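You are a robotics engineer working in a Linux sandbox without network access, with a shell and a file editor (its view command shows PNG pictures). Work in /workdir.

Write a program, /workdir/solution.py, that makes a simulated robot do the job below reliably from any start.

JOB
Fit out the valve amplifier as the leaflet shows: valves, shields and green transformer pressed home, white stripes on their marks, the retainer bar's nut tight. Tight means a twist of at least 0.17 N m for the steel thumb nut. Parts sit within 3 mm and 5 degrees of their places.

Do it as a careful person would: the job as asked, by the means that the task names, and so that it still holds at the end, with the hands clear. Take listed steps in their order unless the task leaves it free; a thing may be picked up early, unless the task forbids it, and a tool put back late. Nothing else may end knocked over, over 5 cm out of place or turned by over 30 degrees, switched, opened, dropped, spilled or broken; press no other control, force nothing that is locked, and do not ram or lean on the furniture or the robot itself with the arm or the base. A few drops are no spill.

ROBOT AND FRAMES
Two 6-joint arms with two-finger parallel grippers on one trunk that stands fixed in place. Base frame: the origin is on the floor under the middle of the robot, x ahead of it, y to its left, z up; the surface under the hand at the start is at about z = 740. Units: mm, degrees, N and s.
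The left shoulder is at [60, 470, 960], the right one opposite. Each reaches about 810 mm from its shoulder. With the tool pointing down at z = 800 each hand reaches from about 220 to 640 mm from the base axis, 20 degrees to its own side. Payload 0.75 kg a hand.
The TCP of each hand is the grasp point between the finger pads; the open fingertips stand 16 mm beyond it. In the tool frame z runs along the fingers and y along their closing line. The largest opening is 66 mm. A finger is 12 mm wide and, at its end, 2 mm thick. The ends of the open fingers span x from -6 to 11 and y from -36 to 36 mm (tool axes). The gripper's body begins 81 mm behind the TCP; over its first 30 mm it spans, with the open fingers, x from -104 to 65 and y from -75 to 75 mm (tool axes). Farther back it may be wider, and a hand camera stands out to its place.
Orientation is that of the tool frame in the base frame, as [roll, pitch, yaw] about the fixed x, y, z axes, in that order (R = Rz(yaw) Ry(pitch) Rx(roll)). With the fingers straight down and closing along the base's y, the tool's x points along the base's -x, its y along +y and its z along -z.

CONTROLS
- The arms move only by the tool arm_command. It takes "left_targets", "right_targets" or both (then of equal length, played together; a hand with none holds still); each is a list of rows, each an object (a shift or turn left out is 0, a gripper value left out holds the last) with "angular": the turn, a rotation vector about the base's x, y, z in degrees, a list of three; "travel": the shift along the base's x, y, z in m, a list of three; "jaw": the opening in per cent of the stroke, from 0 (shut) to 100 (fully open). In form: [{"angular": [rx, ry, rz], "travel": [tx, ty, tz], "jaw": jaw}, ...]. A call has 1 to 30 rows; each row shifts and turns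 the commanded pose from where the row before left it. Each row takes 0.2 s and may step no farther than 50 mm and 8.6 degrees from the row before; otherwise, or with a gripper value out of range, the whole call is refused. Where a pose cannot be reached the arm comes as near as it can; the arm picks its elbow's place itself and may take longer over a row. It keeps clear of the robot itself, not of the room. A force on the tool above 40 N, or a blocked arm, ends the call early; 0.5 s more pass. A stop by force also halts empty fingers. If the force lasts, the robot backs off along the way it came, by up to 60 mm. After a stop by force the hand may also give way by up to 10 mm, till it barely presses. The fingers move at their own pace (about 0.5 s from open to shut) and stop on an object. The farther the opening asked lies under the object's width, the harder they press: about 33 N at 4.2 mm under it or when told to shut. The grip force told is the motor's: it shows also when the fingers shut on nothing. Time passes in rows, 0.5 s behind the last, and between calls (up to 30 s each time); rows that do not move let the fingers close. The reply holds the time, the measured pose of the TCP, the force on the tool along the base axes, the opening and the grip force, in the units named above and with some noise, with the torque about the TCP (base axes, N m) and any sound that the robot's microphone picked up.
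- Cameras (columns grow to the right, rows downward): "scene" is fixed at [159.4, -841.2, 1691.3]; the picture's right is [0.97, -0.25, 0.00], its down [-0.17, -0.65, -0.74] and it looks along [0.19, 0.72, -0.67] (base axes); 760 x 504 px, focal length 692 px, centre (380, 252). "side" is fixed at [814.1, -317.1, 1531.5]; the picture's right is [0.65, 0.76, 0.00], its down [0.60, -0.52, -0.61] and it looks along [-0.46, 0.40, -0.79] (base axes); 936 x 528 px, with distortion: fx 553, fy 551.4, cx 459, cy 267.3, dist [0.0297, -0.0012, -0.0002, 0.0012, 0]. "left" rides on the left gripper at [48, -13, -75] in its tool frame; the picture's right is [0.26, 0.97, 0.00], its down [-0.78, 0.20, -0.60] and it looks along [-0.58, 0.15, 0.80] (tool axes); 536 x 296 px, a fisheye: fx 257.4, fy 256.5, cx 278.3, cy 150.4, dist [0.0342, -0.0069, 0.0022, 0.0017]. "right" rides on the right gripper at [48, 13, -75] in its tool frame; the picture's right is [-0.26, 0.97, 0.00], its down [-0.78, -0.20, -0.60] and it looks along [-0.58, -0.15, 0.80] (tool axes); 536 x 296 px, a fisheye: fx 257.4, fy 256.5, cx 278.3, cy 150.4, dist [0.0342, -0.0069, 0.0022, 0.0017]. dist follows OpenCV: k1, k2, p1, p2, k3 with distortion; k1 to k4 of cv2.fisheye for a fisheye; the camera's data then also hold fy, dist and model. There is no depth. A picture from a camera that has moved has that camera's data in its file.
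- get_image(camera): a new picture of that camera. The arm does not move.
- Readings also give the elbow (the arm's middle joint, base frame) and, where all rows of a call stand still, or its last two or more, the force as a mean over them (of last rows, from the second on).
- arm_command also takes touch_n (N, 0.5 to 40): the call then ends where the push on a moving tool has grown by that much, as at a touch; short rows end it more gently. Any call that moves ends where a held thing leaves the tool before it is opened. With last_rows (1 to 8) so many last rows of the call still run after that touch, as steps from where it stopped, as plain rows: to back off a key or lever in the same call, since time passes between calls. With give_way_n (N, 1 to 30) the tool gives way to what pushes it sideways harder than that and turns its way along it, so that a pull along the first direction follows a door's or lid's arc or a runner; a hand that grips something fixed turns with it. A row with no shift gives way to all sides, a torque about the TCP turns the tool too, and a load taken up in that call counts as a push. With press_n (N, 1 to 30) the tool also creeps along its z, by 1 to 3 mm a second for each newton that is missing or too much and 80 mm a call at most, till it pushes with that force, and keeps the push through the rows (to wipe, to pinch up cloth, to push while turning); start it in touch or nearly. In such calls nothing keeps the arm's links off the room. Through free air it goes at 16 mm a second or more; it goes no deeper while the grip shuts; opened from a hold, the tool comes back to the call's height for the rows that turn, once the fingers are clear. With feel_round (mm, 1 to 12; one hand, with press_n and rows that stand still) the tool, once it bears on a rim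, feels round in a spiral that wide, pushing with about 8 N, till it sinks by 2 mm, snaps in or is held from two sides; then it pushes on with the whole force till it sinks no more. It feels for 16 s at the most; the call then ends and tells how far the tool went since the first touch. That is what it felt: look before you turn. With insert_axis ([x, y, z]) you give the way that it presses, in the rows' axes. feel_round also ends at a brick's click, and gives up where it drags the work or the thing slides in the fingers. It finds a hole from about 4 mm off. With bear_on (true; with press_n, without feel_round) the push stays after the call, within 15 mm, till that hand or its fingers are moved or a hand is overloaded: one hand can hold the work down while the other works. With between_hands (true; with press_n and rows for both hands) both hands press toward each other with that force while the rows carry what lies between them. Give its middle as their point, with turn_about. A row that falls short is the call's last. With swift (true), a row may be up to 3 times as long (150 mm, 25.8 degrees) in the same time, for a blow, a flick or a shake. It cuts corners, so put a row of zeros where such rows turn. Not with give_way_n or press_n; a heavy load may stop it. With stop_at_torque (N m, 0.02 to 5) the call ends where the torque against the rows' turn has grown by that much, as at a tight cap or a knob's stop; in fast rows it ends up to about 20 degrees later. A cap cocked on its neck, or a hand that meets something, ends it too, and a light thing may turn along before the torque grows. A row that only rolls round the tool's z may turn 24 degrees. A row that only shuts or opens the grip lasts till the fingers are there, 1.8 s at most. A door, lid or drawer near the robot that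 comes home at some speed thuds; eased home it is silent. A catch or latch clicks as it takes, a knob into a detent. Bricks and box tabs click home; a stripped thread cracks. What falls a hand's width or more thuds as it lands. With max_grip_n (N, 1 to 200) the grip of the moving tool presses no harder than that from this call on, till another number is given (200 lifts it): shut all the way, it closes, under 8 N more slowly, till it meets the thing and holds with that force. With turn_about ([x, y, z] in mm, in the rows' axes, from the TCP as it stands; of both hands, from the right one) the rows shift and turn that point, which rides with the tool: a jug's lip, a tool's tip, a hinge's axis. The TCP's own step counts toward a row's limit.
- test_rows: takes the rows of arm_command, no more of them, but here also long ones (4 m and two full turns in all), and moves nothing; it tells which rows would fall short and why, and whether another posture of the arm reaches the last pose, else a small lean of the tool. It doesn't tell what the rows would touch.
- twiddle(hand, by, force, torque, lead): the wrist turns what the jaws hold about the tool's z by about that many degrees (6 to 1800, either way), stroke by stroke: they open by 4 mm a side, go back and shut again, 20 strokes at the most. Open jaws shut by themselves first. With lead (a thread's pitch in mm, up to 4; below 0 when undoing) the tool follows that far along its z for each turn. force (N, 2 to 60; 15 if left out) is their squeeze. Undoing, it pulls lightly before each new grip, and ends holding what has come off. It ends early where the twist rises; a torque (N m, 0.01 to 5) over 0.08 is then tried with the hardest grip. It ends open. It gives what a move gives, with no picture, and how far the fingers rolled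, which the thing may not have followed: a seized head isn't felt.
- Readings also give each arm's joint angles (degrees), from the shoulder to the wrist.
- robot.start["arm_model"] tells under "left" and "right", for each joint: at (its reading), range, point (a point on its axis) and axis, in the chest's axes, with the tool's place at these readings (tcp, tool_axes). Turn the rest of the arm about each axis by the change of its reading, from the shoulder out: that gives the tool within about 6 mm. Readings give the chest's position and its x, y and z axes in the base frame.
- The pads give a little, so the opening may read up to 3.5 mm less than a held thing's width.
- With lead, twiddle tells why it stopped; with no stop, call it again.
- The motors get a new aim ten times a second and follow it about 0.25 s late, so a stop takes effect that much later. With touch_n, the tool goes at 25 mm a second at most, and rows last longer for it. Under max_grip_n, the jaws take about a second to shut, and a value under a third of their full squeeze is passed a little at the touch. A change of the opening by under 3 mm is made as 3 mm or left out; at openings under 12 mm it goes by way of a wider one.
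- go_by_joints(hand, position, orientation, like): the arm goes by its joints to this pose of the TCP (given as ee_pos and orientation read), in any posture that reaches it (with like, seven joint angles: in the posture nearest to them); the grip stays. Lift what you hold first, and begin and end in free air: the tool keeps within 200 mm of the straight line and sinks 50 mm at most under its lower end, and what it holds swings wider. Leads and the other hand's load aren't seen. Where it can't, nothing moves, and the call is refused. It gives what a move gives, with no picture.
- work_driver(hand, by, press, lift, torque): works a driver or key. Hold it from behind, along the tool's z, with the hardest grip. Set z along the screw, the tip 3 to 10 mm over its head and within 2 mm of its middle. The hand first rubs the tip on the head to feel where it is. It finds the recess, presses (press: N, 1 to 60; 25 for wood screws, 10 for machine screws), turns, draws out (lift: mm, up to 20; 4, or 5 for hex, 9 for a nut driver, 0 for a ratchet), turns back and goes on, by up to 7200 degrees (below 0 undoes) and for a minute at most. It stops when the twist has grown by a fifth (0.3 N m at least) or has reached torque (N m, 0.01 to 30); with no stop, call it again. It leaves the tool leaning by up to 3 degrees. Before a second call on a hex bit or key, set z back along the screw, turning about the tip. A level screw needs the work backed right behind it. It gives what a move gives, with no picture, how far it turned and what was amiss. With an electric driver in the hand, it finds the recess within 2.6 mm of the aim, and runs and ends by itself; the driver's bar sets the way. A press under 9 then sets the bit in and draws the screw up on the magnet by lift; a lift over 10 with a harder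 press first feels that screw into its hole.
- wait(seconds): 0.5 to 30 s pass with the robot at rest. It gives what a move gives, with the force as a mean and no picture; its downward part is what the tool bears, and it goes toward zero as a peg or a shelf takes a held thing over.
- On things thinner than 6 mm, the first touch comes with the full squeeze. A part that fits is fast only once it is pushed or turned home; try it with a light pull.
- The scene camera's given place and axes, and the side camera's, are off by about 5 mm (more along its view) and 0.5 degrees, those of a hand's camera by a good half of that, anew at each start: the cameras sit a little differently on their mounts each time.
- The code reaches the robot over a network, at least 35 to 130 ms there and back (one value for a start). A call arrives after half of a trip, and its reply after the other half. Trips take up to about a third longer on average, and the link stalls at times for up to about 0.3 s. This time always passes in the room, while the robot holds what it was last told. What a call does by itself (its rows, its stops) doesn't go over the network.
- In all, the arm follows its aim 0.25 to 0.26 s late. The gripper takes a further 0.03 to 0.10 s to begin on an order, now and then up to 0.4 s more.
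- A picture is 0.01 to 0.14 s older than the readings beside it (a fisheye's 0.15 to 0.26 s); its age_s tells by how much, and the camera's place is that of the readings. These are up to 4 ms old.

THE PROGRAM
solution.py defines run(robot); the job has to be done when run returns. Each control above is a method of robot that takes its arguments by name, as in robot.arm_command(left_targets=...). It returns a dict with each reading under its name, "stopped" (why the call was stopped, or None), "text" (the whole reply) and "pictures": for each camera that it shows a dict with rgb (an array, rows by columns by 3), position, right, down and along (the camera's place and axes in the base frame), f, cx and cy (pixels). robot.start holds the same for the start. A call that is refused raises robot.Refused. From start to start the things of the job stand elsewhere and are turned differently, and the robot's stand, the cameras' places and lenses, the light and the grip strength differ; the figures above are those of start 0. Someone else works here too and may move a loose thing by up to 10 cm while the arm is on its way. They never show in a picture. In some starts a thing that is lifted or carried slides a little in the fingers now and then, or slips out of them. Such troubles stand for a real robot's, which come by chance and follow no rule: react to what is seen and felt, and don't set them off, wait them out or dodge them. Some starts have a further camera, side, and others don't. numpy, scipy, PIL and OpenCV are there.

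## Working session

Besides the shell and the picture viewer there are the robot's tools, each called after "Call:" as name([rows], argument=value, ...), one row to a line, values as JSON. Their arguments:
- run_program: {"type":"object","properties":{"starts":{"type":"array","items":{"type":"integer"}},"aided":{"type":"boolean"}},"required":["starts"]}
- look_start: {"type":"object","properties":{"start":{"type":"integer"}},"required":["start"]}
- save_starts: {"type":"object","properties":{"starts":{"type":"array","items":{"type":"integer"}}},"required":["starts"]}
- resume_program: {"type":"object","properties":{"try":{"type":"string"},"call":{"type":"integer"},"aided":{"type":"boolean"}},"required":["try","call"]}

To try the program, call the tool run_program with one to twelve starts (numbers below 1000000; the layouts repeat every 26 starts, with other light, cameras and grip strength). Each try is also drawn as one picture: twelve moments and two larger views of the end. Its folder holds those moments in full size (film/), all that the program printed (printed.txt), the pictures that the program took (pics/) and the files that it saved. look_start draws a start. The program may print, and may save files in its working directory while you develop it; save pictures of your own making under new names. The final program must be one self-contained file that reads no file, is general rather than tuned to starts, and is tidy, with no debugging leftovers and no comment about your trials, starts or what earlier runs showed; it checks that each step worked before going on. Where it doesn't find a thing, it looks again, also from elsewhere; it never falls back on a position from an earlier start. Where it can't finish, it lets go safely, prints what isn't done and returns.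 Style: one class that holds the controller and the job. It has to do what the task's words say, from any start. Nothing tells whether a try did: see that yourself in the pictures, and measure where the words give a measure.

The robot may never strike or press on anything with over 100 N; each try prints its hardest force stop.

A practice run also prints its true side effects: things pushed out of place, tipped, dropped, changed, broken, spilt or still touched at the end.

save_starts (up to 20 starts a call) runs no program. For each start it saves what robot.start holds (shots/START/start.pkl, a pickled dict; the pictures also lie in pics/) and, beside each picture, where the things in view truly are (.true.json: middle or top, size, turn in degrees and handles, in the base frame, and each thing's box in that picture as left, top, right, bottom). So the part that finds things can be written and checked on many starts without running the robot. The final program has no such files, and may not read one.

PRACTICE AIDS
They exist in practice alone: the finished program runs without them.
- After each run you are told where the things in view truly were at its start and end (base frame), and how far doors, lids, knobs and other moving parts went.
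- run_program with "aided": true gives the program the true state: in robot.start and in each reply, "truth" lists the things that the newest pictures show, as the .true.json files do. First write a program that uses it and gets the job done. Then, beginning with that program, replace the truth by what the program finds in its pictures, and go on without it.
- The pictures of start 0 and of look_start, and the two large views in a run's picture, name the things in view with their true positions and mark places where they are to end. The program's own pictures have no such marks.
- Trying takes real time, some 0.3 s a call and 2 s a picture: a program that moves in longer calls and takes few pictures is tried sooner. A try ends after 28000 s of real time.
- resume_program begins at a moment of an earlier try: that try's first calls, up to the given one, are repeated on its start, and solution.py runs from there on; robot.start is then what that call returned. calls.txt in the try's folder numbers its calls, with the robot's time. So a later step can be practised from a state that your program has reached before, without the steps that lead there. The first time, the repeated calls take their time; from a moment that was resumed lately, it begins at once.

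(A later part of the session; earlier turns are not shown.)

```bash
cd /workdir; cat src/60_grasp.py; cat dev/e18.py; cat dev/harness.py
```

```text
    # ---------------------------------------------------------------- choosing grips

    @staticmethod
    def solid_of(kind, foot, frame):
        shape = SHAPES[kind]
        middle = foot + frame[:, 2] * shape.height / 2
        if kind == "bar":
            return np.array([*middle[:2], bearing(frame[:, 0]), BAR_HALF, shape.radius, 0.0, middle[2] + 4 + BAR_HALF * abs(frame[2, 0])])
        slant = np.hypot(*frame[:2, 2])
        top = middle[2] + abs(frame[2, 2]) * shape.height / 2 + slant * shape.radius
        return np.array([*middle[:2], bearing(frame[:, 2]), slant * max(shape.height - 1.4 * shape.radius, 0.0) / 2, 0.0, shape.radius, top])

    @staticmethod
    def cloud_of(kind):
        """Points on a part's surface in its own frame."""
        shape = SHAPES[kind]
        if kind == "bar":
            return np.array([(x, y, 0.0) for x in np.linspace(-BAR_HALF, BAR_HALF, 9) for y in (-shape.radius, 0.0, shape.radius)])
        return np.vstack([shape.radius * compass(np.arange(0.0, 360.0, 45.0)) + z * UP for z in np.linspace(0.0, shape.height, 5)])

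    def rate(self, arm, kind, foot, frame, places, axes, solids):
        """How well tool poses suit for holding a part where it stands: mm of free room, less some drawbacks."""
        joints, stretch = self.inverse(arm, places, axes)
        stretch = np.maximum(stretch, self.inverse(arm, places + 60.0 * UP, axes)[1] - 4.0)
        usable = (stretch < 599.0) & (joints[..., 4] > 9.0) & (axes[..., 2, 2] < -0.2) & (np.abs(axes[..., 2, 1]) < 0.7)
        joints = joints - arm.error[:6]
        usable &= np.all((joints > JOINT_LOW) & (joints < JOINT_HIGH), axis=-1)
        merit = np.full(usable.shape, -99.0)
        if usable.any():
            room = self.clearance(arm, places[usable], axes[usable], 2.0 * SHAPES[kind].radius + OPENING, solids)
            body = places[usable][:, None] + self.body @ np.swapaxes(axes[usable], -1, -2)
            room = np.minimum(room, self.distance(body.astype(np.float32), [self.solid_of(kind, foot, frame)]).min(-1) - 3.0)
            merit[usable] = np.minimum(room, 9.0 + 0.1 * room)
        merit -= 0.1 * np.maximum(stretch - 570.0, 0.0) + 0.3 * np.maximum(joints[..., 1] - 62.0, 0.0) + 0.1 * np.maximum(28.0 - joints[..., 4], 0.0)
        return merit - 0.01 * np.maximum(np.abs(joints[..., 5]) - 90.0, 0.0) - 6.0 * np.abs(axes[..., 2, 1])

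    def grip_tables(self, kind, foot, frame, solids, depth=None):
        """For each arm the tool poses round a part, by grip, lean and turn, and how well each one suits."""
        shape = SHAPES[kind]
        turned = frame @ spin(2, np.arange(0.0, 360.0, 180.0 if kind == "bar" else TURN_STEP))
        spots = np.array([(along, 0.0, height) for along, height in shape.grips])
        axes = np.broadcast_to(turned @ attitude(0.0, LEANS)[:, None], (len(spots), len(LEANS), len(turned), 3, 3))
        places = foot + np.einsum("tij,gj->gti", turned, spots)[:, None] - axes @ (PAD[0], 0.0, depth or shape.depth)
        unseen = np.maximum((spots[:, 2:] - 5.0) * np.sin(np.radians(LEANS)) - 34.0, 0.0)
        drawback = (np.interp(LEANS, (-90.0, -60.0, -5.0, 15.0, 40.0, 75.0), (3.0, 4.0, 0.4, 0.0, 0.5, 2.6)) + 0.12 * unseen + 0.5 * np.arange(len(spots))[:, None])[..., None]
        return [Record(arm=arm, places=places, axes=axes, merit=self.rate(arm, kind, foot, frame, places, axes, solids) - drawback)
                for arm in self.arms.values()]

    @staticmethod
    def lies(part):
        return part.frame[2, 2] < 0.7

    def depth_for(self, part):
        """How far along the fingers a part is taken: a thin one that lies needs the very tips."""
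        return 10.5 if part.kind == "small" and self.lies(part) else SHAPES[part.kind].depth

    def tables_of(self, part, solids=None):
        """The grips on a part where it is; those that were tried in vain count less."""
        tables = self.grip_tables(part.kind, part.foot, part.frame, self.solids(part) if solids is None else solids, self.depth_for(part))
        for table in tables:
            for arm, axes in part.tried:
                table.merit -= 2.0 * (arm is table.arm) * (np.sum(table.axes * axes, axis=(-1, -2)) > 2.8)
        return tables

    @staticmethod
    def with_leeway(merit):
        """The merit of poses from which the hand also has to go round the part."""
        near, far = (ndimage.minimum_filter1d(np.maximum(merit, floor), size, mode="wrap") for floor, size in ((-6.0, 5), (0.0, 11)))
        return np.minimum(merit, 0.75 * near + 0.25 * far + 1.0)

    def best_move(self, part, sources, targets, turning=False):
        """The best grip with which one hand can both take a part and put it, with its stripe nearest to the mark."""
        moves = []
        for source, target in zip(sources, targets):
            taking, putting = source.merit[..., None], (self.with_leeway(target.merit) if turning else target.merit)[..., None, :]
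            merit = 0.9 * np.minimum(taking, putting) + 0.1 * np.maximum(taking, putting)
            if turning and part.kind in STRIPES:
                turns = np.arange(0.0, 360.0, TURN_STEP)
                merit = merit - 0.012 * np.abs(wrap(turns[:, None] - turns))
            index = np.unravel_index(merit.argmax(), merit.shape)
            moves.append(Record(part=part, merit=merit[index], arm=source.arm, place=source.places[index[:3]], axes=source.axes[index[:3]], aside=None))
        return max(moves, key=lambda move: move.merit)

    def grip_in_place(self, part):
        tables = self.tables_of(part)
        for table in tables if part.kind in TURNED else ():
            table.merit = self.with_leeway(table.merit)
        return self.best_move(part, tables, tables)

    def free_spots(self, part, count, shunned=()):
        """Some places on the bench, apart from each other, that are clear and easy to reach."""
        cells = self.grid(np.arange(self.front + 35.0, 560.0, 10.0), self.middle + np.arange(-190.0, 191.0, 10.0), TABLE).reshape(-1, 3)
        size = BAR_HALF if part.kind == "bar" else SHAPES[part.kind].radius
        room = np.minimum(self.distance(cells + 5.0 * UP, [*self.solids(), *shunned]), self.beside(cells + 12.0 * UP)) - size
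        far = np.max([np.linalg.norm((cells - arm.shoulder)[:, :2], axis=1) for arm in self.arms.values()], axis=0)
        score, spots = np.where(room > 14.0, np.minimum(room, 45.0) - 0.12 * np.maximum(far - 560.0, 0.0), -np.inf), []
        while len(spots) < count and np.isfinite(score.max()):
            spots.append(cells[score.argmax()])
            score[np.linalg.norm(cells - spots[-1], axis=1) < 70.0] = -np.inf
        return spots

    @staticmethod
    def resting_poses(kind, spot, lying=False):
        """The ways in which a part can stand or lie on a spot of the bench."""
        if lying:
            frames = spin(2, np.arange(0.0, 360.0, 45.0)) @ spin(1, 90.0)
            return [(spot + SHAPES[kind].radius * UP - SHAPES[kind].height / 2 * frame[:, 2], frame) for frame in frames]
        return [(spot, frame) for frame in spin(2, np.arange(0.0, 180.0 if kind == "bar" else 1.0, 30.0))]

    def move_aside(self, part, sources, targets=None, more=(), shunned=()):
        """The best move of a part to a free spot from which it can go on; one that cannot be stood up yet is laid down better."""
        solids, depth, best = np.vstack([self.solids(part), *more]), self.depth_for(part), Record(part=part, merit=-99.0, aside=None)
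        spots, upright = self.free_spots(part, 6, shunned), []
        for lying in (False, True):
            if lying and (best.merit > 2.0 or not self.lies(part)):
                break
            across = np.where(np.abs(np.abs(LEANS) - 90.0) < 12.0, 0.5, -99.0)[:, None]
            goals = [Record(merit=np.maximum(np.max([table.merit for table in tables], axis=0), across)) for tables in zip(*upright)] if lying else targets
            for pose in (pose for spot in spots for pose in self.resting_poses(part.kind, spot, lying)):
                arrivals = self.grip_tables(part.kind, *pose, solids, depth)
                tables = self.grip_tables(part.kind, *pose, solids) if self.lies(part) and not lying else arrivals
                move = self.best_move(part, sources, arrivals)
                onward = self.best_move(part, tables, goals or tables, part.kind in TURNED and targets is not None and not lying).merit
                move.merit, move.aside = 0.9 * min(move.merit, onward) + 0.1 * max(move.merit, onward) - lying, pose
                best = max(best, move, key=lambda move: move.merit)
                upright += [] if lying else [arrivals]
        return best

    def home_pose(self, kind, spot, amp=None):
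        """Foot and axes of a part at home, its stripe along the first axis."""
        amp = amp or self.amp
        return self.on_amp(*spot, SHAPES[kind].home, amp), amp[1] @ spin(2, -90.0 * (kind in STRIPES))

    def home_solid(self, kind, spot):
        return self.solid_of(kind, *self.home_pose(kind, spot))

    def in_order(self, steps, before=()):
        """Sorts steps so that each leaves the hands room for the later ones."""
        def ease(step):
            solids = np.vstack([self.amp_solids(), *(self.home_solid(*other) for other in [*before, *steps] if other != step)])
            merits = [table.merit for table in self.grip_tables(step[0], *self.home_pose(*step), solids)]
            return max((self.with_leeway(merit) if step[0] in TURNED else merit).max() for merit in merits)

        steps, order = list(steps), []
        while steps:
            order.insert(0, max(steps, key=ease))
            steps.remove(order[0])
        return order

    def loose(self, kind=None):
        return [part for part in self.parts if part.seat is None and kind in (None, part.kind)]

    def move_toward(self, part, spot, sources):
        """The best move of a part to its place, or to a spot on the way where it gets a better grip."""
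        pose, solids = self.home_pose(part.kind, spot), self.solids(part)
        move = self.best_move(part, sources, self.grip_tables(part.kind, *pose, solids, self.depth_for(part)), part.kind in TURNED)
        if move.merit < 5.0 and part.moves < 4:
            aside = self.move_aside(part, sources, self.grip_tables(part.kind, *pose, solids))
            move = aside if aside.merit > move.merit + 1.5 else move
        return move

    def make_room(self, move, plan, seen=()):
        """A move, or first that of a loose part that is in its way; `plan` gives the move from a part's grips."""
        part = move.part
        others = [other for other in self.loose() if not any(other is known for known in (part, *seen))]
        blockers = [other for other in others if np.hypot(*(other.foot - part.foot)[:2]) < 15.0 and other.foot[2] > part.foot[2] + 5.0]
        shunned, least = [], -99.0
        if not blockers and move.merit < 2.0:
            free = plan(self.tables_of(part, self.solids(part, *others)))
            if free.merit > move.merit + 1.5:
                hand = free.place + np.vstack([self.finger_cloud(2.0 * SHAPES[part.kind].radius + OPENING), self.body]) @ free.axes.T
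                blockers, least = [other for other in self.by_distance(hand, others, 14.0) if other.moves < 3], max(move.merit, -6.0)
                shunned = [(*(free.place - 70.0 * free.axes[:, 2])[:2], 0.0, 0.0, 0.0, 75.0, DECK)]
        for other in blockers:
            def away(sources, other=other):
                return self.move_aside(other, sources, shunned=shunned)

            first = away(self.tables_of(other))
            first = first if seen else self.make_room(first, away, [part])
            if first.merit > least:
                return first
        return move

    def rescue(self, part, filled):
        """The move aside of a part that would be hard to get at once a place is filled, if that helps."""
        fixed = self.solids(*self.loose())
        later = max(table.merit.max() for table in self.tables_of(part, np.vstack([fixed, filled])))
        if later > 4.0 or later > max(table.merit.max() for table in self.tables_of(part, fixed)) - 0.3:
            return None

        def away(sources):
            return self.move_aside(part, sources, more=[filled])

        move = self.make_room(away(self.tables_of(part)), away)
        return move if move.merit > max(later - 2.0, -6.0) else None

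    def next_move(self, kind, spot):
        """What to carry next toward filling a place: the part itself, or something that has to be set aside first."""
        for part in self.parts:
            if part.kind == kind and part.seat == spot:
                shield = self.cover_of(part)
                return self.move_aside(shield, self.tables_of(shield)) if shield else self.grip_in_place(part)
        if not self.loose(kind):
            raise Trouble("it is not to be seen")
        options = [self.move_toward(part, spot, self.tables_of(part)) for part in self.loose(kind)]
        best = max(options, key=lambda move: min(move.merit, 6.0) + 0.01 * move.part.foot[0] - 1.5 * bool(move.aside) - 0.7 * move.part.misses)
        move = self.make_room(best, lambda sources: self.move_toward(best.part, spot, sources))
        others = [part for part in self.loose() if part is not move.part and part.moves < 2 and not move.aside]
        return next(filter(None, (self.rescue(part, self.home_solid(kind, spot)) for part in others)), move)
def checkpoint(robot):
    import glob, re
    t = robot.start['t']; best = None
    for p in sorted(glob.glob(f'/workdir/runs/*_start{here()}/printed.txt'), reverse=True):
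        for name, call, tt in re.findall(r'dump (\S+) call (\d+) t (\S+)', open(p).read()):
            if abs(float(tt) - t) < .051: return load(robot, os.path.dirname(p) + f'/{name}.pkl')
def run(robot):
    watch(); t0 = time.time()
    if robot.start['t'] > 1:
        F, d = checkpoint(robot); upgrade(F)
        if not F.parts: F.take_stock(d['views'])
        if not F.failures: F.failures = dict.fromkeys(d['steps'], 0)
        F.failures = dict.fromkeys(F.failures, 0)
        del d
    else:
        F = Fitter(Spy(robot)); Log.quiet = True; views = F.survey(); dump(F, 'survey', views=views); Log.quiet = False; Log.views = []
        F.take_stock(views); del views
    try:
        F.work()
    except Exception:
        traceback.print_exc()
    dump(F, f'm{Log.k}', views=Log.views)
    F.withdraw()
    print('END', {k: v for k, v in F.failures.items() if v}, 'left', [s for s in F.failures if not F.filled(*s)], 'real %.0f cpu %.0f' % (time.time() - t0, time.process_time()))
import pickle, time, traceback, os
np.set_printoptions(precision=2, suppress=True, linewidth=170)
class Spy:
    def __init__(s, robot, first=0):
        s.r = robot; s.start = robot.start; s.Refused = robot.Refused; s.n = first; s.log = []; s.trace = None; s.truth = robot.start.get('truth')
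    def __getattr__(s, name):
        def call(**kw):
            o = getattr(s.r, name)(**kw); s.n += 1
            if 'heard' in o.get('text', ''): print('   HEARD', s.n, [l for l in o['text'].split('\n') if 'heard' in l])
< truncated lines 244-301 >
...f'{tag:10s} #{F.robot.n} t{r["t"]:.1f} pad', p + A @ PAD, 'lean %.1f roll %.1f head %.1f' % (np.degrees(np.arccos(-A[2, 2])), np.degrees(A[2, 1]), bearing(A[:, 1]) - 90), 'F', np.array(r[s + '_force']), 'tq %.1f %.1f Tz %.2f Tt %.2f' % (*tq_of(F, arm)[1:3], r[s + '_torque'][2], r[s + '_torque'] @ A[:, 2]), 'gap', arm.gap, r[s + '_gripper_force'], r['stopped'] or '', ' | '.join(extra))
def at(point, axes): return np.array(point, float) - axes @ PAD, axes
def lead_for(F, arm, force, point, joints=None):
    joints = arm.joints if joints is None else joints
    _, _, pts, dirs = F.forward(arm, joints + F.offsets(arm, joints))
    tq = np.sum(dirs * np.cross(point - pts, force), axis=1) / 1000
    return tq / STIFFNESS + np.clip(tq / STIFFNESS * 3, -FRICTION, FRICTION)
def tru(F, name):
    F.robot.get_image(camera='side')
    c = min((F.tool_pose(a)[0] for a in F.arms.values()), key=lambda p: p[2])
    for t in sorted([t for t in F.robot.truth if name in t['name']], key=lambda t: np.linalg.norm(t['centre'] - c))[:1]: print('   truth', t['name'], t['centre'], t['yaw'], t['tilt'], t['foot_top_z'])
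def cloud_for(arm, F, c, r, z0, z1):
    p, A = F.tool_pose(arm); pts = np.vstack([F.circle((c[0], c[1], z), r, 8)[0] for z in np.linspace(z0, z1, 5)]); return (pts - p) @ A
def slopes_of(F, arm, point):
    _, _, pts, dirs = F.forward(arm, arm.joints + F.offsets(arm, arm.joints))
    return np.radians(np.cross(dirs, point - pts).T)
def fine_change(F, arm, point, shift):
    S = slopes_of(F, arm, point) * (1, 1, 0, 1, 1, 0)
    return np.linalg.solve(S.T @ S + np.diag([0.05, 0.05, 1, 0.2, 0.05, 1]), S.T @ shift)
def bear(F, arm, point, base, force):
    tq = np.degrees(slopes_of(F, arm, point)).T @ (-UP * force) / 1000
    return base + tq / STIFFNESS + FRICTION * (0, 1, 0, 0, 0, 0)
def true_of(F, name, c):
    F.robot.get_image(camera='side')
    return sorted([t for t in F.robot.truth if name in t['name']], key=lambda t: np.linalg.norm(np.array(t['centre'][:2]) - c[:2]))[0]
def xpick(F, arm, p, heading, lean, h, gap, views, r):
    c = p.c[:2]; A = attitude(heading, lean); foot, top = p.t['foot_top_z']
    F.travel(arm, F.joints_for(arm, *at([*c, top + 30], A))); F.set_jaw(arm, gap)
    F.move(arm, *at([*c, foot + h], A)); F.settle(arm, PAD, np.array([*c, foot + h])); show(F, arm, 'at'); views.append(F.look(arm))
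    F.set_jaw(arm, 0); show(F, arm, 'shut'); views.append(F.look(arm))
    p.cloud = cloud_for(arm, F, c, r, foot, top); arm.holds = p; h = F.spot(arm)[2] - foot
    F.move(arm, *at([*c, foot + h + 60], A)); show(F, arm, 'up'); views.append(F.look(arm))
    return h
def xseek(F, arm, s, G, drop=2.5, calls=8, force=2.5, grow=1.2, r0=1.0):
    base = arm.joints + fine_change(F, arm, s, G - F.spot(arm) - 2.5 * UP)
    F.send(arm, [bear(F, arm, s, base, 1.5)], rest=2); out = [F.spot(arm) - G]; k = 0
    while F.spot(arm)[2] > G[2] - drop and k < calls:
        aims = []
        for u in np.arange(4 * k, 4 * k + 4) + 1:
            ch = fine_change(F, arm, s, (r0 + u / 12 * grow) * compass(np.array(u * 30.)))
            aims.append(bear(F, arm, s, base, force) + ch + np.sign(ch) * FRICTION * (1, 0, 0, 1, 1, 0) * .7)
        F.send(arm, aims); k += 1; out.append(F.spot(arm) - G)
    print('   seek', *[o.round(1) for o in out])
def xpress(F, arm, s, name, forces=(4, 8, 12, 15, 18, 21, 24, 27, 30)):
    base = arm.joints.copy()
    for f in forces:
        F.send(arm, [bear(F, arm, s, base, f)], rest=2); show(F, arm, f'f{f}')
        if 'heard' in F.reply['text'] or F.reply['stopped']: break
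    tru(F, name)
    F.send(arm, [arm.joints], rest=2); show(F, arm, 'relax')
def parts_from_truth(F):
    for p in F.parts:
        t = p.t; p.frame = spin(2, t['yaw']); p.foot = np.array([*p.c[:2], t['foot_top_z'][0]]); p.solid = F.solid_of(p.kind, p.foot, p.frame); p.home = None
def xmove(F, p, foot, frame, views, skip=()):
    so = F.solids(p); src = F.grip_tables(p.kind, p.foot, p.frame, so)
    so2 = F.solids(p, *skip); so2 = so2[(np.hypot(*(so2[:, :2] - foot[:2]).T) > 2) | (so2[:, 6] < 803) | (p.kind == 'bar')]
    dst = F.grip_tables(p.kind, foot, frame, so2); m = F.best_move(src, dst); arm = m.arm; sh = SHAPES[p.kind]
    i, j = m.source.merit[m.index].argmax(), m.target.merit[m.index].argmax()
    P, A = m.source.places[m.index][i], m.source.axes[m.index][i]; P2, A2 = m.target.places[m.index][j], m.target.axes[m.index][j]
    print(p.kind, arm.side, 'merit %.1f' % m.merit, sh.grips[m.index[0]], LEANS[m.index[1]], bearing(A[:, 1]) - 90, bearing(A2[:, 1]) - 90)
    pad = np.array([PAD[0], 0, sh.depth])
    F.travel(arm, F.joints_for(arm, *F.raised(arm, F.joints_for(arm, P, A), P[2] + sh.height - sh.grips[m.index[0]][1] + 30))); F.set_jaw(arm, 2 * sh.radius + 16); views.append(F.look(arm))
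    F.move(arm, P + 6 * UP, A); F.settle(arm, pad, P + A @ pad); show(F, arm, 'at'); views.append(F.look(arm))
    F.set_jaw(arm, 0); show(F, arm, 'shut'); views.append(F.look(arm))
    P, A1 = F.tool_pose(arm); p.cloud = (p.foot + F.cloud_of(p.kind) @ p.frame.T - P) @ A1; arm.holds = p
    p.infoot = (p.foot - P) @ A1; p.infoot[1] = 0
    F.move(arm, *F.raised(arm, arm.joints, P[2] + 50)); views.append(F.look(arm))
    return arm, A2
def xhover(F, arm, p, goal, A, views, name, up=25):
    F.travel(arm, F.joints_for(arm, goal + up * UP - A @ p.infoot, A), rest=2); views.append(F.look(arm))
    F.move(arm, goal + 4 * UP - A @ p.infoot, A); F.settle(arm, p.infoot, goal + 3 * UP, 0.4); show(F, arm, 'near'); views.append(F.look(arm)); tru(F, name)
    return F.spot(arm) - 3 * UP
def xdone(F, arm, p, foot, frame, views, name):
    F.set_jaw(arm, 2 * SHAPES[p.kind].radius + 12); arm.holds = None; p.foot, p.frame = foot, frame; p.solid = F.solid_of(p.kind, foot, frame); views.append(F.look(arm))
    F.move(arm, *F.raised(arm, arm.joints, p.solid[6] + 40)); tru(F, name); views.append(F.look(arm))
def orbit(F, arm, centre, angle, step=5., rise=0., start=None):
    joints = arm.joints if start is None else start; P, A = F.tool_pose(arm, joints); path = []
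    n = int(abs(angle) / step) + 1
    for u in np.arange(1, n + 1) / n:
        R = spin(2, angle * u); joints = F.joints_for(arm, centre + R @ (P - centre) + UP * rise * u, R @ A, joints); path.append(joints)
    return path
def xset(F, arm, p, foot, A, views, name):
    G = xhover(F, arm, p, foot, A, views, name)
    for k in range(4):
        pass; show(F, arm, 'down')
        if F.spot(arm)[2] < G[2] + .7: break
    tru(F, name); F.send(arm, [arm.joints]); xdone(F, arm, p, foot, np.eye(3), views, name)
def xinsert(F, arm, p, q, A, views, name, press=True):
    s = F.on_amp(*q, RIM + 1); G = xhover(F, arm, p, s, A, views, name)
    xseek(F, arm, s, G); show(F, arm, 'sought'); tru(F, name); views.append(F.look(arm))
    if press: xpress(F, arm, s, name)

def tracer(F, arm):
    def t(o):
        keep = (arm.joints, F.reply); F.take_readings(o); show(F, arm, '  .'); arm.joints, F.reply = keep
    F.robot.trace = t

def tq_of(F, arm):
    P, A, pts, dirs = F.forward(arm, arm.joints); r = F.reply
    return -np.sum(dirs * (np.array(r[arm.side + '_torque']) + np.cross(P - 200 * A[:, 2] - pts, r[arm.side + '_force']) / 1000), 1)


def fmt(x, n=1): return np.array2string(np.round(np.asarray(x, float), n), separator=',').replace(' ', '')
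class Log:
    depth = 0; views = []; quiet = False; nut = False; k = 0; cap = 6; fit = Record(share=0., change=np.zeros(6))
def watch():
    def hook(name, after, before=None):
        f = getattr(Fitter, name)
        def g(self, *a, **k):
            n = getattr(self.robot, 'n', 0); st = before(self, *a, **k) if before else None
            try: r = f(self, *a, **k)
            except Trouble as e: print(f'  {name} raised: {e}'); raise
            m = after(self, r, st, *a, **k)
            if m and not Log.quiet: print(f'  #{self.robot.n} {name}({self.robot.n - n}) {m}')
            return r
        setattr(Fitter, name, g)
    def look(F, r, st, arm): Log.views.append(r); r.tag = len(Log.views) - 1; r.held = None
    hook('look', look)
    def nm(F, r, st, kind, spot):
        if r.merit < -90: return f'==== {kind} {spot}: {r.part.kind} at {fmt(r.part.foot, 0)} NO MOVE'
        ax = r.part.frame.T @ r.axes
        return f'==== {kind} {spot}: {r.part.kind} at {fmt(r.part.foot, 0)} {r.arm.side} merit {r.merit:.1f} lean {np.degrees(np.arctan2(np.cross(ax[:, 1], UP) @ ax[:, 2], -ax[2, 2])):.0f} head {bearing(r.axes[:, 1]) - 90:.0f} h {((r.place + r.axes @ PAD - r.part.foot) @ r.part.frame)[2]:.0f} aside {r.aside and fmt(r.aside[0], 0)} t {F.reply["t"]:.0f}'
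    hook('next_move', nm)
    def cf(F, r, st, part, views, steps):
        views[-1].held = (part.kind, part.foot, part.frame)
        return f'v{views[-1].tag} score {part.score:.2f} moved {fmt(part.foot - st)} z {part.foot[2]:.1f} tilt {fmt(np.degrees(part.frame[:2, 2]))}'
    hook('confirm', cf, lambda F, part, views, steps: part.foot)
    def fit(F, r, st, *a, **k): Log.fit0 = getattr(Log, 'fit', r); Log.fit = r
    hook('fit', fit)
    def ins(F, r, st, arm, carried=True):
        p = arm.holds; r.held = (p.kind, p.foot, p.frame)
        return f'v{r.tag} share {Log.fit0.share:.2f}/{Log.fit.share:.2f} change {fmt((Log.fit0 if carried else Log.fit).change[:5])} gap {arm.gap}' + (f' SLIP {fmt(p.gripped[0] - st[0])}' if p.gripped is not st else '')
    hook('inspect', ins, lambda F, arm, *a: arm.holds.gripped)
    hook('read_stripe', lambda F, r, st, part, *a: part.kind in STRIPES and f'doubt {part.doubt:.1f} dir {bearing(part.frame[:, 0]):.1f} true {tdir(F, part)}')
    def sa(F, r, st, *a, **k): Log.sight = r
    hook('sight_amp', sa)
    def sg(F, r, st, views):
        r = views[-1].amp = views[-1].arm.amp
        return f'fit {Log.fit.share:.2f} share {Log.sight.share:.2f} n {Log.sight.count} off {fmt(r[0] - F.amp[0])} {fmt(untwist(r[1] @ F.amp[1].T))}' + err(F, views[-1].arm, r)
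    def err(F, arm, amp):
        p = arm.holds; T = F.robot.truth
        if not T or not p: return ''
        a = [t for t in T if t['name'] == 'valve amplifier']; foot, frame = F.held_pose(arm); c = foot + frame[:, 2] * SHAPES[p.kind].height / 2
        q = sorted([t for t in T if NAMES[p.kind].split()[0] in t['name']], key=lambda t: np.linalg.norm(t['centre'] - c))
        if not a or not q: return ''
        a, q = a[0], q[0]; tr = spin(2, -a['yaw']) @ (np.array(q['centre']) - [*a['centre'][:2], DECK]) + (0, 1, 0); es = (c - amp[0]) @ amp[1]
        return f' | true-est (tool x,y,z) {fmt((amp[1] @ (tr - es)) @ spin(2, bearing(F.tool_pose(arm)[1][:, 1]) - 90))} tilt {q["tilt"]} est {fmt(np.degrees((amp[1].T @ frame)[:2, 2]))}'
    hook('sight_again', sg)
    def se(F, r, st, arm, point, goal, within=1.2, height=1.8):
        m = F.spot(arm, point) - goal
        if np.hypot(*m[:2]) > within or abs(m[2]) > height: return 'MISS ' + fmt(m)
    hook('settle', se)
    hook('touch_down', lambda F, r, st, arm, point, goal, *a: fmt(F.spot(arm, point) - goal))
    hook('regrip', lambda F, r, st, arm, foot, frame, angle: f'{angle:.0f} gap {arm.gap}')
    hook('aim_over', lambda F, r, st, arm, point, goal: fmt(F.spot(arm, point) - goal))
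    hook('seek', lambda F, r, st, arm, point, goal, *a: f'{r} {fmt(F.spot(arm, point) - goal)}')
    hook('hop', lambda F, r, st, arm, point, goal, *a: f'{r} {fmt(F.spot(arm, point) - goal)}')
    hook('lower', lambda F, r, st, arm, point, goal, *a: not r and f'{r} {fmt(F.spot(arm, point) - goal)}')
    hook('press', lambda F, r, st, arm, goal: f'{bool(arm.holds.home)} {fmt(F.spot(arm, arm.holds.inside[0]) - goal)} turn {F.turn_of(arm, arm.holds, F.home_pose(arm.holds.kind, arm.holds.seat, arm.amp)[1]):.1f} from {st:.1f}', lambda F, arm, goal: F.turn_of(arm, arm.holds, F.home_pose(arm.holds.kind, arm.holds.seat, arm.amp)[1]))
    def sw(F, r, st, arm, foot, frame, angle, **k):
        m = f'{angle:.1f} turn {F.turn_of(arm, arm.holds, frame):.1f} off {fmt(F.spot(arm, arm.holds.inside[0]) - foot)} Tz {F.reply[arm.side + "_torque"][2]:.2f}'
        if arm.holds.kind == 'nut' and F.robot.truth and Log.nut:
            F.robot.get_image(camera='side'); m += ' ' + ' '.join(f"{t['name'][:9]} {fmt(t['centre'], 0)} {t['yaw']}" for t in F.robot.truth if t['name'][:5] in ('steel', 'retai') or 'valve ampl' in t['name']) + ' large ' + str([t['centre'][2] for t in F.robot.truth if 'large' in t['name']])
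        return m
    hook('swivel', sw)
    def pre(F, kind, spot):
        if sum(F.failures.values()) > Log.cap: raise RuntimeError('cap')
        dump(F, f'm{Log.k}', views=Log.views); Log.views = []; Log.k += 1
    def state(F, r, st, kind, spot):
        return 'state ' + ' '.join(f"{t['name'][:2] + t['name'].split()[-1][:2]}:{t['centre'][2]:.0f}" + (f"/{t['yaw']:.0f}" if t['name'][:2] in ('la', 'gr', 're') or 'ampl' in t['name'] else '') + (f"~{t['tilt']}" if t['tilt'] else '') for t in F.robot.truth or [] if t['centre'][2] > 815 and t['name'][:5] in ('large', 'small', 'green', 'valve', 'retai', 'steel'))
    hook('advance', state, pre)
    hook('look_again', lambda F, r, st: ' '.join(f'{p.kind}{fmt(p.foot, 0)}{p.score:.2f}' for p in F.loose()))
    hook('take_stock', lambda F, r, st, views: ' '.join(f'{p.kind}{fmt(p.foot, 0)}{p.score:.2f}' for p in F.loose()))
    def sm(F, r, st, part):
        Log.views[-1].held = (part.kind, Log.fit.foot, Log.fit.frame); a = [t['yaw'] for t in F.robot.truth or [] if 'ampl' in t['name']]; q = tdir(F, part)
        return f'{r:.1f} fit {Log.fit.share:.2f} true {wrap(q[0] + 90 - a[0]) if a and q else None}'
    hook('stripe_miss', sm)
    hook('lookout', lambda F, r, st, part: f'{part.kind} {r.arm.side} score {r.score:.2f}')
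    sus = Fitter.suspect
    Fitter.suspect = staticmethod(lambda parts: (print('   SUSPECTS', [(p.kind, p.seat) for p in parts]), sus(parts)))
    hook('stroke', lambda F, r, st, arm, foot, frame, angle: r and f'STOP {F.reply["stopped"]} turned {wrap(F.turn_of(arm, arm.holds, frame) - st):.0f} ' + sw(F, r, st, arm, foot, frame, angle), lambda F, arm, foot, frame, angle: F.turn_of(arm, arm.holds, frame))
def tdir(F, p):
    q = sorted([t for t in F.robot.truth or [] if NAMES[p.kind].split()[0] in t['name']], key=lambda t: np.linalg.norm(t['centre'] - p.foot - 30 * UP))
    return q and (wrap(q[0]['yaw'] - 90), q[0]['tilt'])
def upgrade(F):
    for k, v in dict(lost=[], rounds=0, failures={}).items(): F.__dict__.setdefault(k, v)
    F.pops = []
    for p in F.parts:
        if not hasattr(p, 'doubt'): p.doubt = 5. if p.stripe_known else np.inf
        p.doubt = min(p.doubt, GUESS)
        for k, v in dict(seat=p.home, others=None, turned=0., tried=[], merit=0., sense=0.3).items(): p.__dict__.setdefault(k, v)
    for a in F.arms.values():
        a.__dict__.setdefault('amp', F.amp)
        if not hasattr(a, 'view'): a.view = [s.view for s in F.sightings if s.view.arm is a][-1]
def here():
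    return int(os.getcwd().split('start')[-1].split('_')[0])
```

```bash
cd /workdir; cat dev/lib.py dev/ds.py; sed -n 1,40p dev/harness.py | cut -c1-220; sed -n 18,45p src/35_parts.py; ls runs | tail -30; df -h /workdir | tail -1
```

```text
import sys,os,pickle,time,json,glob
sys.path.insert(0,os.path.dirname(os.path.abspath(__file__)))
import build
open('/tmp/core_%d.py'%os.getpid(),'w').write(build.core())
exec(compile(build.core(),'/tmp/core_%d.py'%os.getpid(),'exec'))
from mont import mont
np.set_printoptions(precision=2, suppress=True, linewidth=170)
class Fake:
    Refused=Exception
    def __init__(s,start): s.start=start
def things(s):
    th={}
    for f in glob.glob(f'/workdir/shots/{s%26}/pics/*.true.json'):
        for t in json.load(open(f))['things']: th[(t['name'],tuple(t['centre']))]=t
    return list(th.values())
def draw(view,pts,col=(0,255,255),im=None,k=3):
    if im is None: im=cv2.resize(np.clip(view.rgb,0,255).astype(np.uint8),None,fx=k,fy=k,interpolation=cv2.INTER_CUBIC)
    for p in np.reshape(pts,(-1,2)):
        if np.all(np.abs(p)<5000): cv2.circle(im,tuple(np.rint((p+.5)*k-.5).astype(int).tolist()),1,col,-1)
    return im
exec(open(os.path.dirname(os.path.abspath(__file__))+'/harness.py').read())
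def get(path):
    F,d=load(Fake({}),path); return F,d
def slab(views,O,U,W,ur,vr,res,grid=10,gamma=.65):
    uu,vv=np.meshgrid(np.arange(*ur,res),np.arange(vr[1],vr[0],-res)); P=np.array(O,float)+uu[...,None]*U+vv[...,None]*W; ims=[]
    for v in views:
        uv=Fitter.project(v,P).astype(np.float32); ims.append(cv2.remap(v.rgb,uv[...,0],uv[...,1],cv2.INTER_CUBIC))
    im=(255*np.clip(np.median(ims,0)/255,0,1)**gamma).astype(np.uint8).copy()
    if not grid: return im
    for g in range(int(np.ceil(ur[0]/grid))*grid,int(ur[1]),grid):
        x=int(round((g-ur[0])/res)); cv2.putText(im,str(g),(x-8,12),0,.3,(0,255,255))
        for g2 in range(int(np.ceil(vr[0]/grid))*grid,int(vr[1]),grid): cv2.circle(im,(x,int(round((vr[1]-g2)/res))),1,(0,255,255),-1)
    for g in range(int(np.ceil(vr[0]/grid))*grid,int(vr[1]),grid): cv2.putText(im,str(g),(1,int(round((vr[1]-g)/res))+3),0,.3,(0,255,255))
    return im
def sideview(v,P,w,zr,res,z0=740,**k):
    d=np.r_[P[:2],0]-v.place; U=unit(np.array([d[1],-d[0],0])); return slab([v],[P[0],P[1],z0],U,UP,(-w,w),zr,res,**k)
def save(im,path='/tmp/m.png'): cv2.imwrite(path,np.ascontiguousarray(im[...,::-1]))

KIND={'large valve': 'large', 'small valve': 'small', 'green transformer': 'green', 'valve shield': 'shield', 'steel thumb nut': 'nut', 'retainer bar': 'bar', 'valve rack':'rack','wooden rest':'rest'}
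SURV=sorted(glob.glob('/workdir/runs/03[12]_start*/survey.pkl'),key=lambda p:int(p.split('start')[1].split('/')[0]))
def sno(p): return int(p.split('start')[1].split('/')[0])
def truth_in(F,s):
    th=things(s); a=[t for t in th if t['name']=='valve amplifier'][0]; dy=wrap(bearing(F.amp[1][:,0])-a['yaw']); R=spin(2,dy*.5); out=[]
    for t in th:
        if t['name'] in KIND:
            c=F.on_amp(0,1,0)*(1,1,0)+R@(np.array(t['centre'],float)-[*a['centre'][:2],0]); out.append(Record(kind=KIND[t['name']],c=c,t=t))
    return out
def overlay(v,kind,foot,frame,k=4,pad=14,gamma=.7,pose=None):
    place=v.place
    E=Fitter.outline(kind,(place-foot)@frame); uv=np.vstack([Fitter.project(v,foot+p[x]@frame.T) for p,_,_,x in E])
    im=cv2.resize((255*np.clip(v.rgb/235,0,1)**gamma).astype(np.uint8),None,fx=k,fy=k,interpolation=cv2.INTER_CUBIC); draw(v,uv,(255,0,255),im,k)
    a=np.clip(uv.min(0)-pad,0,None).astype(int)*k; b=np.clip(uv.max(0)+pad,20,None).astype(int)*k
    return im[min(a[1],im.shape[0]-8):b[1],min(a[0],im.shape[1]-8):b[0]]
def crops(F,V,c,n=5,half=55,size=260):
    c=np.array(c,float); L=[]
    for v in V:
        uv=F.project(v,c[None]); 
        if F.sample(F.layer(v,'open'),uv)[0]>.99: L.append((np.linalg.norm(c-v.place),v))
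    out=[]
    for d,v in sorted(L,key=lambda e:e[0])[:n]:
        e=unit(c-v.place); U=unit(np.cross(e,[1,0,0.01])); W=np.cross(U,e)
        out.append(slab([Record(**{**v.__dict__,'rgb':v.rgb.astype(np.float32)})],c,U,W,(-half,half),(-half,half),2*half/size,grid=0,gamma=.75))
    return out
from lib import *
def split():
    S=pickle.load(open('/tmp/set.pkl','rb'))
    for k in SHAPES: pickle.dump([e for e in S if e.kind==k],open(f'/workdir/dev/set_{k}.pkl','wb'))
def data(k):
    S=pickle.load(open(f'/workdir/dev/set_{k}.pkl','rb'))
    for e in S: e.view.layers={'grey':e.view.grey}
    return S
def crop(e,foot,frame,size=230,model=True,col=(255,0,255),c=None):
    v=e.view; kind=e.kind; c=e.true if c is None else c
    uv=Fitter.project(v,c[None])[0]; h=.55*max(SHAPES[kind].height,2*SHAPES[kind].radius,112*(kind=='bar'))*257/np.linalg.norm(c-v.place)+5; k=size/(2*h)
    M=np.array([[k,0,size/2-k*uv[0]],[0,k,size/2-k*uv[1]]]); im=cv2.warpAffine((255*np.clip(v.rgb/240,0,1)**.75).astype(np.uint8),M,(size,size),flags=cv2.INTER_CUBIC)
    if model:
        E=Fitter.outline(kind,(v.place-foot)@frame)
        for q in np.vstack([Fitter.project(v,foot+p_[x]@frame.T) for p_,_,_,x in E]): cv2.circle(im,tuple(np.rint(M@[*q,1]).astype(int).tolist()),1,col,-1)
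    return im
F=Fitter.__new__(Fitter); F.outlines={}; F.middle=0
if __name__=='__main__': split()
import pickle, time, traceback, os
np.set_printoptions(precision=2, suppress=True, linewidth=170)
class Spy:
    def __init__(s, robot, first=0):
        s.r = robot; s.start = robot.start; s.Refused = robot.Refused; s.n = first; s.log = []; s.trace = None; s.truth = robot.start.get('truth')
    def __getattr__(s, name):
        def call(**kw):
            o = getattr(s.r, name)(**kw); s.n += 1
            if 'heard' in o.get('text', ''): print('   HEARD', s.n, [l for l in o['text'].split('\n') if 'heard' in l])
            if o.get('stopped') and 'torque' not in o['stopped']: print('   STOPPED', s.n, o['stopped'][:90])
            if s.trace and name == 'arm_command': s.trace(o)
            if o.get('truth'): s.truth = o['truth']
            s.log.append((s.n, name, kw, {k: v for k, v in o.items() if k != 'pictures'}))
            return o
        return call
def slim(F, views):
    for v in views:
        v.layers = {}
def dump(F, name, **extra):
    d = {k: v for k, v in F.__dict__.items() if k != 'robot'}
    class P(pickle.Pickler):
        def reducer_override(self, o):
            if type(o) is Record and hasattr(o, 'layers'):
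                st = dict(o.__dict__); st['layers'] = {}; st['rgb'] = np.clip(o.rgb, 0, 255).astype(np.uint8)
                return Record, (), st
            return NotImplemented
    P(open(name + '.pkl', 'wb')).dump(dict(state=d, call=F.robot.n, log=F.robot.log, **extra)); F.robot.log = []
    print('dump', name, 'call', F.robot.n, 't', F.reply['t'])
def load(robot, path):
    d = pickle.load(open(path, 'rb')); F = Fitter.__new__(Fitter); F.__dict__.update(d['state']); F.robot = Spy(robot, d['call'])
    F.outlines = {}
    if not hasattr(F, 'field'): F.field = np.full(FIELD_SIZE, 99.0, np.float32)
    for a in F.arms.values():
        if not hasattr(a, 'aim'): a.aim = a.joints + a.lead; a.slid = np.zeros(6)
    for v in list(d.get('views', [])) + [s.view for s in F.sightings]:
        if v.rgb is not None: v.rgb = np.clip(np.rint(v.rgb), 0, 255).astype(np.uint8)
    return F, d
def truth_things(s):
    import glob, json
    th = {}
            run = np.append(0.0, np.cumsum(np.linalg.norm(np.diff(flat(loop), axis=0), axis=1)))
            stops = (np.arange(count) + 0.5) * run[-1] / count
            points = np.column_stack([np.interp(stops, run, column) for column in loop.T])
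            along = unit(np.diff(loop, axis=0))[np.searchsorted(run, stops) - 1]
            across = unit(np.cross(along, points - eye))
            across *= np.sign(np.sum(across * (points - hull.mean(0)), axis=1))[:, None]
            exposed = np.full(count, np.ptp(hull[:, 2]) > 0.1 or unit(eye - hull.mean(0))[2] > 0.25)
            for other, look in zip(hulls, LOOKS[kind]):
                if other is not hull and (look[1] == name == "-light" or look is LOOKS[kind][0] and look[1] == "edge" and name != "-edge"):
                    exposed &= [cv2.pointPolygonTest(flat(other), spot, True) < 0.0 for spot in flat(points + 1.5 * across).tolist()]
            edges.append((points, along, across, exposed))
        return edges

    def showing(self, views, point):
        """The views that have a point near enough and within their open area."""
        return [view for view in views if np.linalg.norm(view.place - point) < 480.0 and self.sample(self.layer(view, "open"), self.project(view, point[None]))[0] > 0.99]

    def consensus(self, views, name, points, share=0.5):
        """A quantile of what the views show of a layer at each point; infinite where none sees it."""
        values = np.full((len(views),) + points.shape[:-1], np.inf, np.float32)
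        for row, view in zip(values, views):
            pixels = self.project(view, points)
            seen = (self.sample(self.layer(view, "open"), pixels) > 0.99) & (np.linalg.norm(points - view.place, axis=-1) < 480.0)
            row[seen] = self.sample(self.layer(view, name), pixels[seen])
        values.sort(0)
        ranks = np.rint(share * np.maximum(np.isfinite(values).sum(0) - 1, 0)).astype(int)
        return np.take_along_axis(values, ranks[None], 0)[0]

040_start0
041_start0
042_start0
043_start0
044_start0
044_start1
044_start2
044_start3
044_start4
044_start5
044_start7
044_start8
045_start4
046_start4
047_start27
047_start29
047_start30
047_start31
047_start35
047_start36
047_start37
047_start38
047_start40
048_start42
048_start43
048_start45
048_start46
049_start43
050_start43
051_start43
/dev/vda        252G   12G   70G  15% /
```

```bash
cd /workdir; cat dev/st1.py; python3 dev/st1.py runs/04[78]_start*/printed.txt | cut -c1-200 | tail -60
```

```text
import re,sys,glob,numpy as np
rows={}
for p in sys.argv[1:]:
    L=open(p).read().split('\n'); kind=None; last=None
    for l in L:
        m=re.search(r'==== (\w+) .*: (\w+) at .* (left|right) merit (\S+) lean (\S+) head (\S+) h (\S+)',l)
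        if m: kind=m.group(2); info=(float(m.group(5)),float(m.group(7)))
        m=re.search(r'share (\S+) n (\d+) .*true-est \(tool x,y,z\) (\[.*?\])',l)
        if m: last=eval(m.group(3))+[int(m.group(2)),*info]
        if 'aim_over' in l and last: rows.setdefault(kind,[]).append(last); last=None
np.set_printoptions(precision=1,suppress=True,linewidth=200)
for k,r in rows.items():
    r=np.array(r); print(k,len(r),'mean',r.mean(0)[:3],'sd',r.std(0)[:3]); o=np.argsort(r[:,0]); print('  x',r[o,0]); print('  z',r[o,2]); print('  n',r[o,3].astype(int)); print('  lean',r[o,4].astype(int)); print('  h',r[o,5].astype(int))
small 48 mean [ 0.2 -0.   0.6] sd [2.6 0.8 4.4]
  x [-3.6 -3.3 -2.5 -2.4 -2.1 -1.8 -1.6 -1.6 -1.6 -1.6 -1.3 -1.2 -1.2 -1.2 -1.1 -1.  -0.9 -0.9 -0.8 -0.7 -0.7 -0.7 -0.6 -0.6 -0.6 -0.5 -0.5 -0.3 -0.3 -0.2 -0.2 -0.1  0.2  0.4  0.7  0.8  0.8  0.9  1.1
  1.4  1.5  2.2  3.   4.4  5.3  6.8  8.1  8.5]
  z [ 0.6  0.8 -0.5 -1.   1.4 -0.2  0.   0.2  1.2 -0.4  0.5 -0.6 -0.2 -0.2 -0.5  0.8  1.   0.8  0.3 -0.9  7.  -1.8 -0.4  1.6 16.7 22.2 -0.2 -1.3 -0.8  0.  -0.5 -2.2 -1.3 -2.  -0.7 -2.1 -1.9 -1.2  5.6
 -0.7 -1.5  3.7  1.9 -4.4 -4.1 -2.7 -1.7 -0.4]
  n [ 95 108 388 163 115  96 114 196 125 127 215  67 147 138  86 272 255 167 199 167 175  65  77 138 166 170 146 141 201 211 310 183 119 173 201 293 254 224 111 128 367 167 185 134 133 382 270 367]
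  lean [ 15  40  40  40  35  15  25  20  15  10  20  10  15  45  15  15  25  15  15  20  20  40  30  15  40  40  15  10  45  60  15  25  15  30  40  15  50  40  35  10  20 -55 -55  15  15  40  40  20]
  h [43 43 35 43 43 27 43 43 43 27 43 43 35 43 27 43 35 43 43 43 27 35 43 43 43 43 43 35 43 37 43 35 27 43 43 43 43 43 43 27 43 30 30 27 27 43 43 43]
large 34 mean [ 0.2  0.2 -1. ] sd [1.  0.8 0.8]
  x [-1.8 -1.7 -1.4 -1.3 -1.2 -0.9 -0.9 -0.6 -0.6 -0.6 -0.4 -0.1 -0.1 -0.1  0.1  0.1  0.2  0.2  0.3  0.4  0.6  0.6  0.6  0.7  0.8  0.9  1.1  1.3  1.3  1.3  1.3  1.5  1.9  2.6]
  z [ 0.2 -0.5 -0.1 -1.6 -1.6  0.4 -0.6  0.5 -1.4 -0.6 -0.1 -1.  -0.6 -0.5 -2.3 -0.5  0.5 -1.1 -0.5 -1.6 -0.7 -0.5 -0.8 -1.7 -0.9 -2.  -0.7 -2.5 -1.1 -2.3 -1.3 -1.  -1.7 -2.7]
  n [178 199  97 237 131 141  58 142  66  70  51 121  63 113 104 112 112 202  72 272 269  70 122 170 203 122  89 126 228  94 147  94 244 154]
  lean [30 20 20 45 35 15 50 15 15 40 45 20 40 50 20 65 15 40 40 40 40 50 15 35 40 20 20 20 30 20 40 15 20 30]
  h [74 59 59 44 59 59 44 59 59 74 44 59 74 44 74 59 59 44 74 44 44 59 74 44 44 59 59 59 59 59 59 59 74 59]
green 13 mean [-0.1 -0.4  0.3] sd [1.3 0.7 1.2]
  x [-2.1 -2.1 -1.3 -1.  -0.8 -0.7 -0.1  0.5  0.5  0.7  1.1  1.8  1.8]
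  z [ 0.7  1.3  1.6  0.8  1.1  2.9  0.8  0.1 -0.1 -1.3 -0.5 -1.6 -1.3]
  n [119 191 232 239 138 163 207 160 168 298 191 217 225]
  lean [40 20 10 30 15 -5 15 30 15 45 15 50 50]
  h [54 42 54 54 42 54 42 54 42 42 42 54 54]
shield 32 mean [-0.  -0.   0.3] sd [1.2 0.6 1.1]
  x [-4.1 -1.4 -1.1 -1.1 -1.  -0.9 -0.9 -0.8 -0.5 -0.5 -0.4 -0.2 -0.2 -0.1 -0.1 -0.1  0.   0.2  0.2  0.3  0.3  0.4  0.4  0.7  0.8  0.8  1.   1.   1.1  1.3  1.4  3.4]
  z [ 1.3 -1.  -0.2  0.2  2.   1.9 -0.3  0.5 -1.5  0.3  0.7 -2.2  0.1  1.   0.2  1.8  2.2  0.9  0.6  0.4  1.1  0.3  1.4 -1.6  0.5  0.6  0.3 -1.  -2.3  0.9  0.5 -1.2]
  n [ 54  73 107 172 156 184 353 189  71  73  95  52 103  80  56 179  63 123 117  96  74 155 201  53 128 112 183  28 200 165 106  20]
  lean [40 15 15 20 15 15 15 15 15 15 15  5 15 15 40 15 15 15 15 15 35 15 15  5 15 15 15 15 25 15 15 35]
  h [58 32 32 58 32 32 45 45 32 32 32 32 32 32 58 45 32 32 32 32 32 45 45 32 32 32 32 32 58 45 32 58]
bar 9 mean [-1.5  0.2  0.9] sd [0.8 0.6 0.4]
  x [-2.6 -2.4 -2.3 -1.7 -1.5 -1.2 -1.2 -0.9 -0.1]
  z [1.9 0.6 1.  0.5 1.2 1.1 0.4 0.7 0.9]
  n [185 179 182 164 202 169 182 155 308]
  lean [20 20 15 25 30 30 20 20 15]
  h [11 11 11 10 10 10 11 11 11]
nut 8 mean [ 0.2  0.2 -0.7] sd [1.6 1.1 0.8]
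  x [-2.4 -2.2  0.3  0.4  0.4  0.9  1.6  2.3]
  z [-0.1  0.4 -0.3 -2.  -0.6 -1.4 -0.3 -1.4]
  n [ 24 263 219  23 227   3  11  10]
  lean [20 25 10 25 15 20 30 20]
  h [17 16 17 16 17 17 16 17]
```

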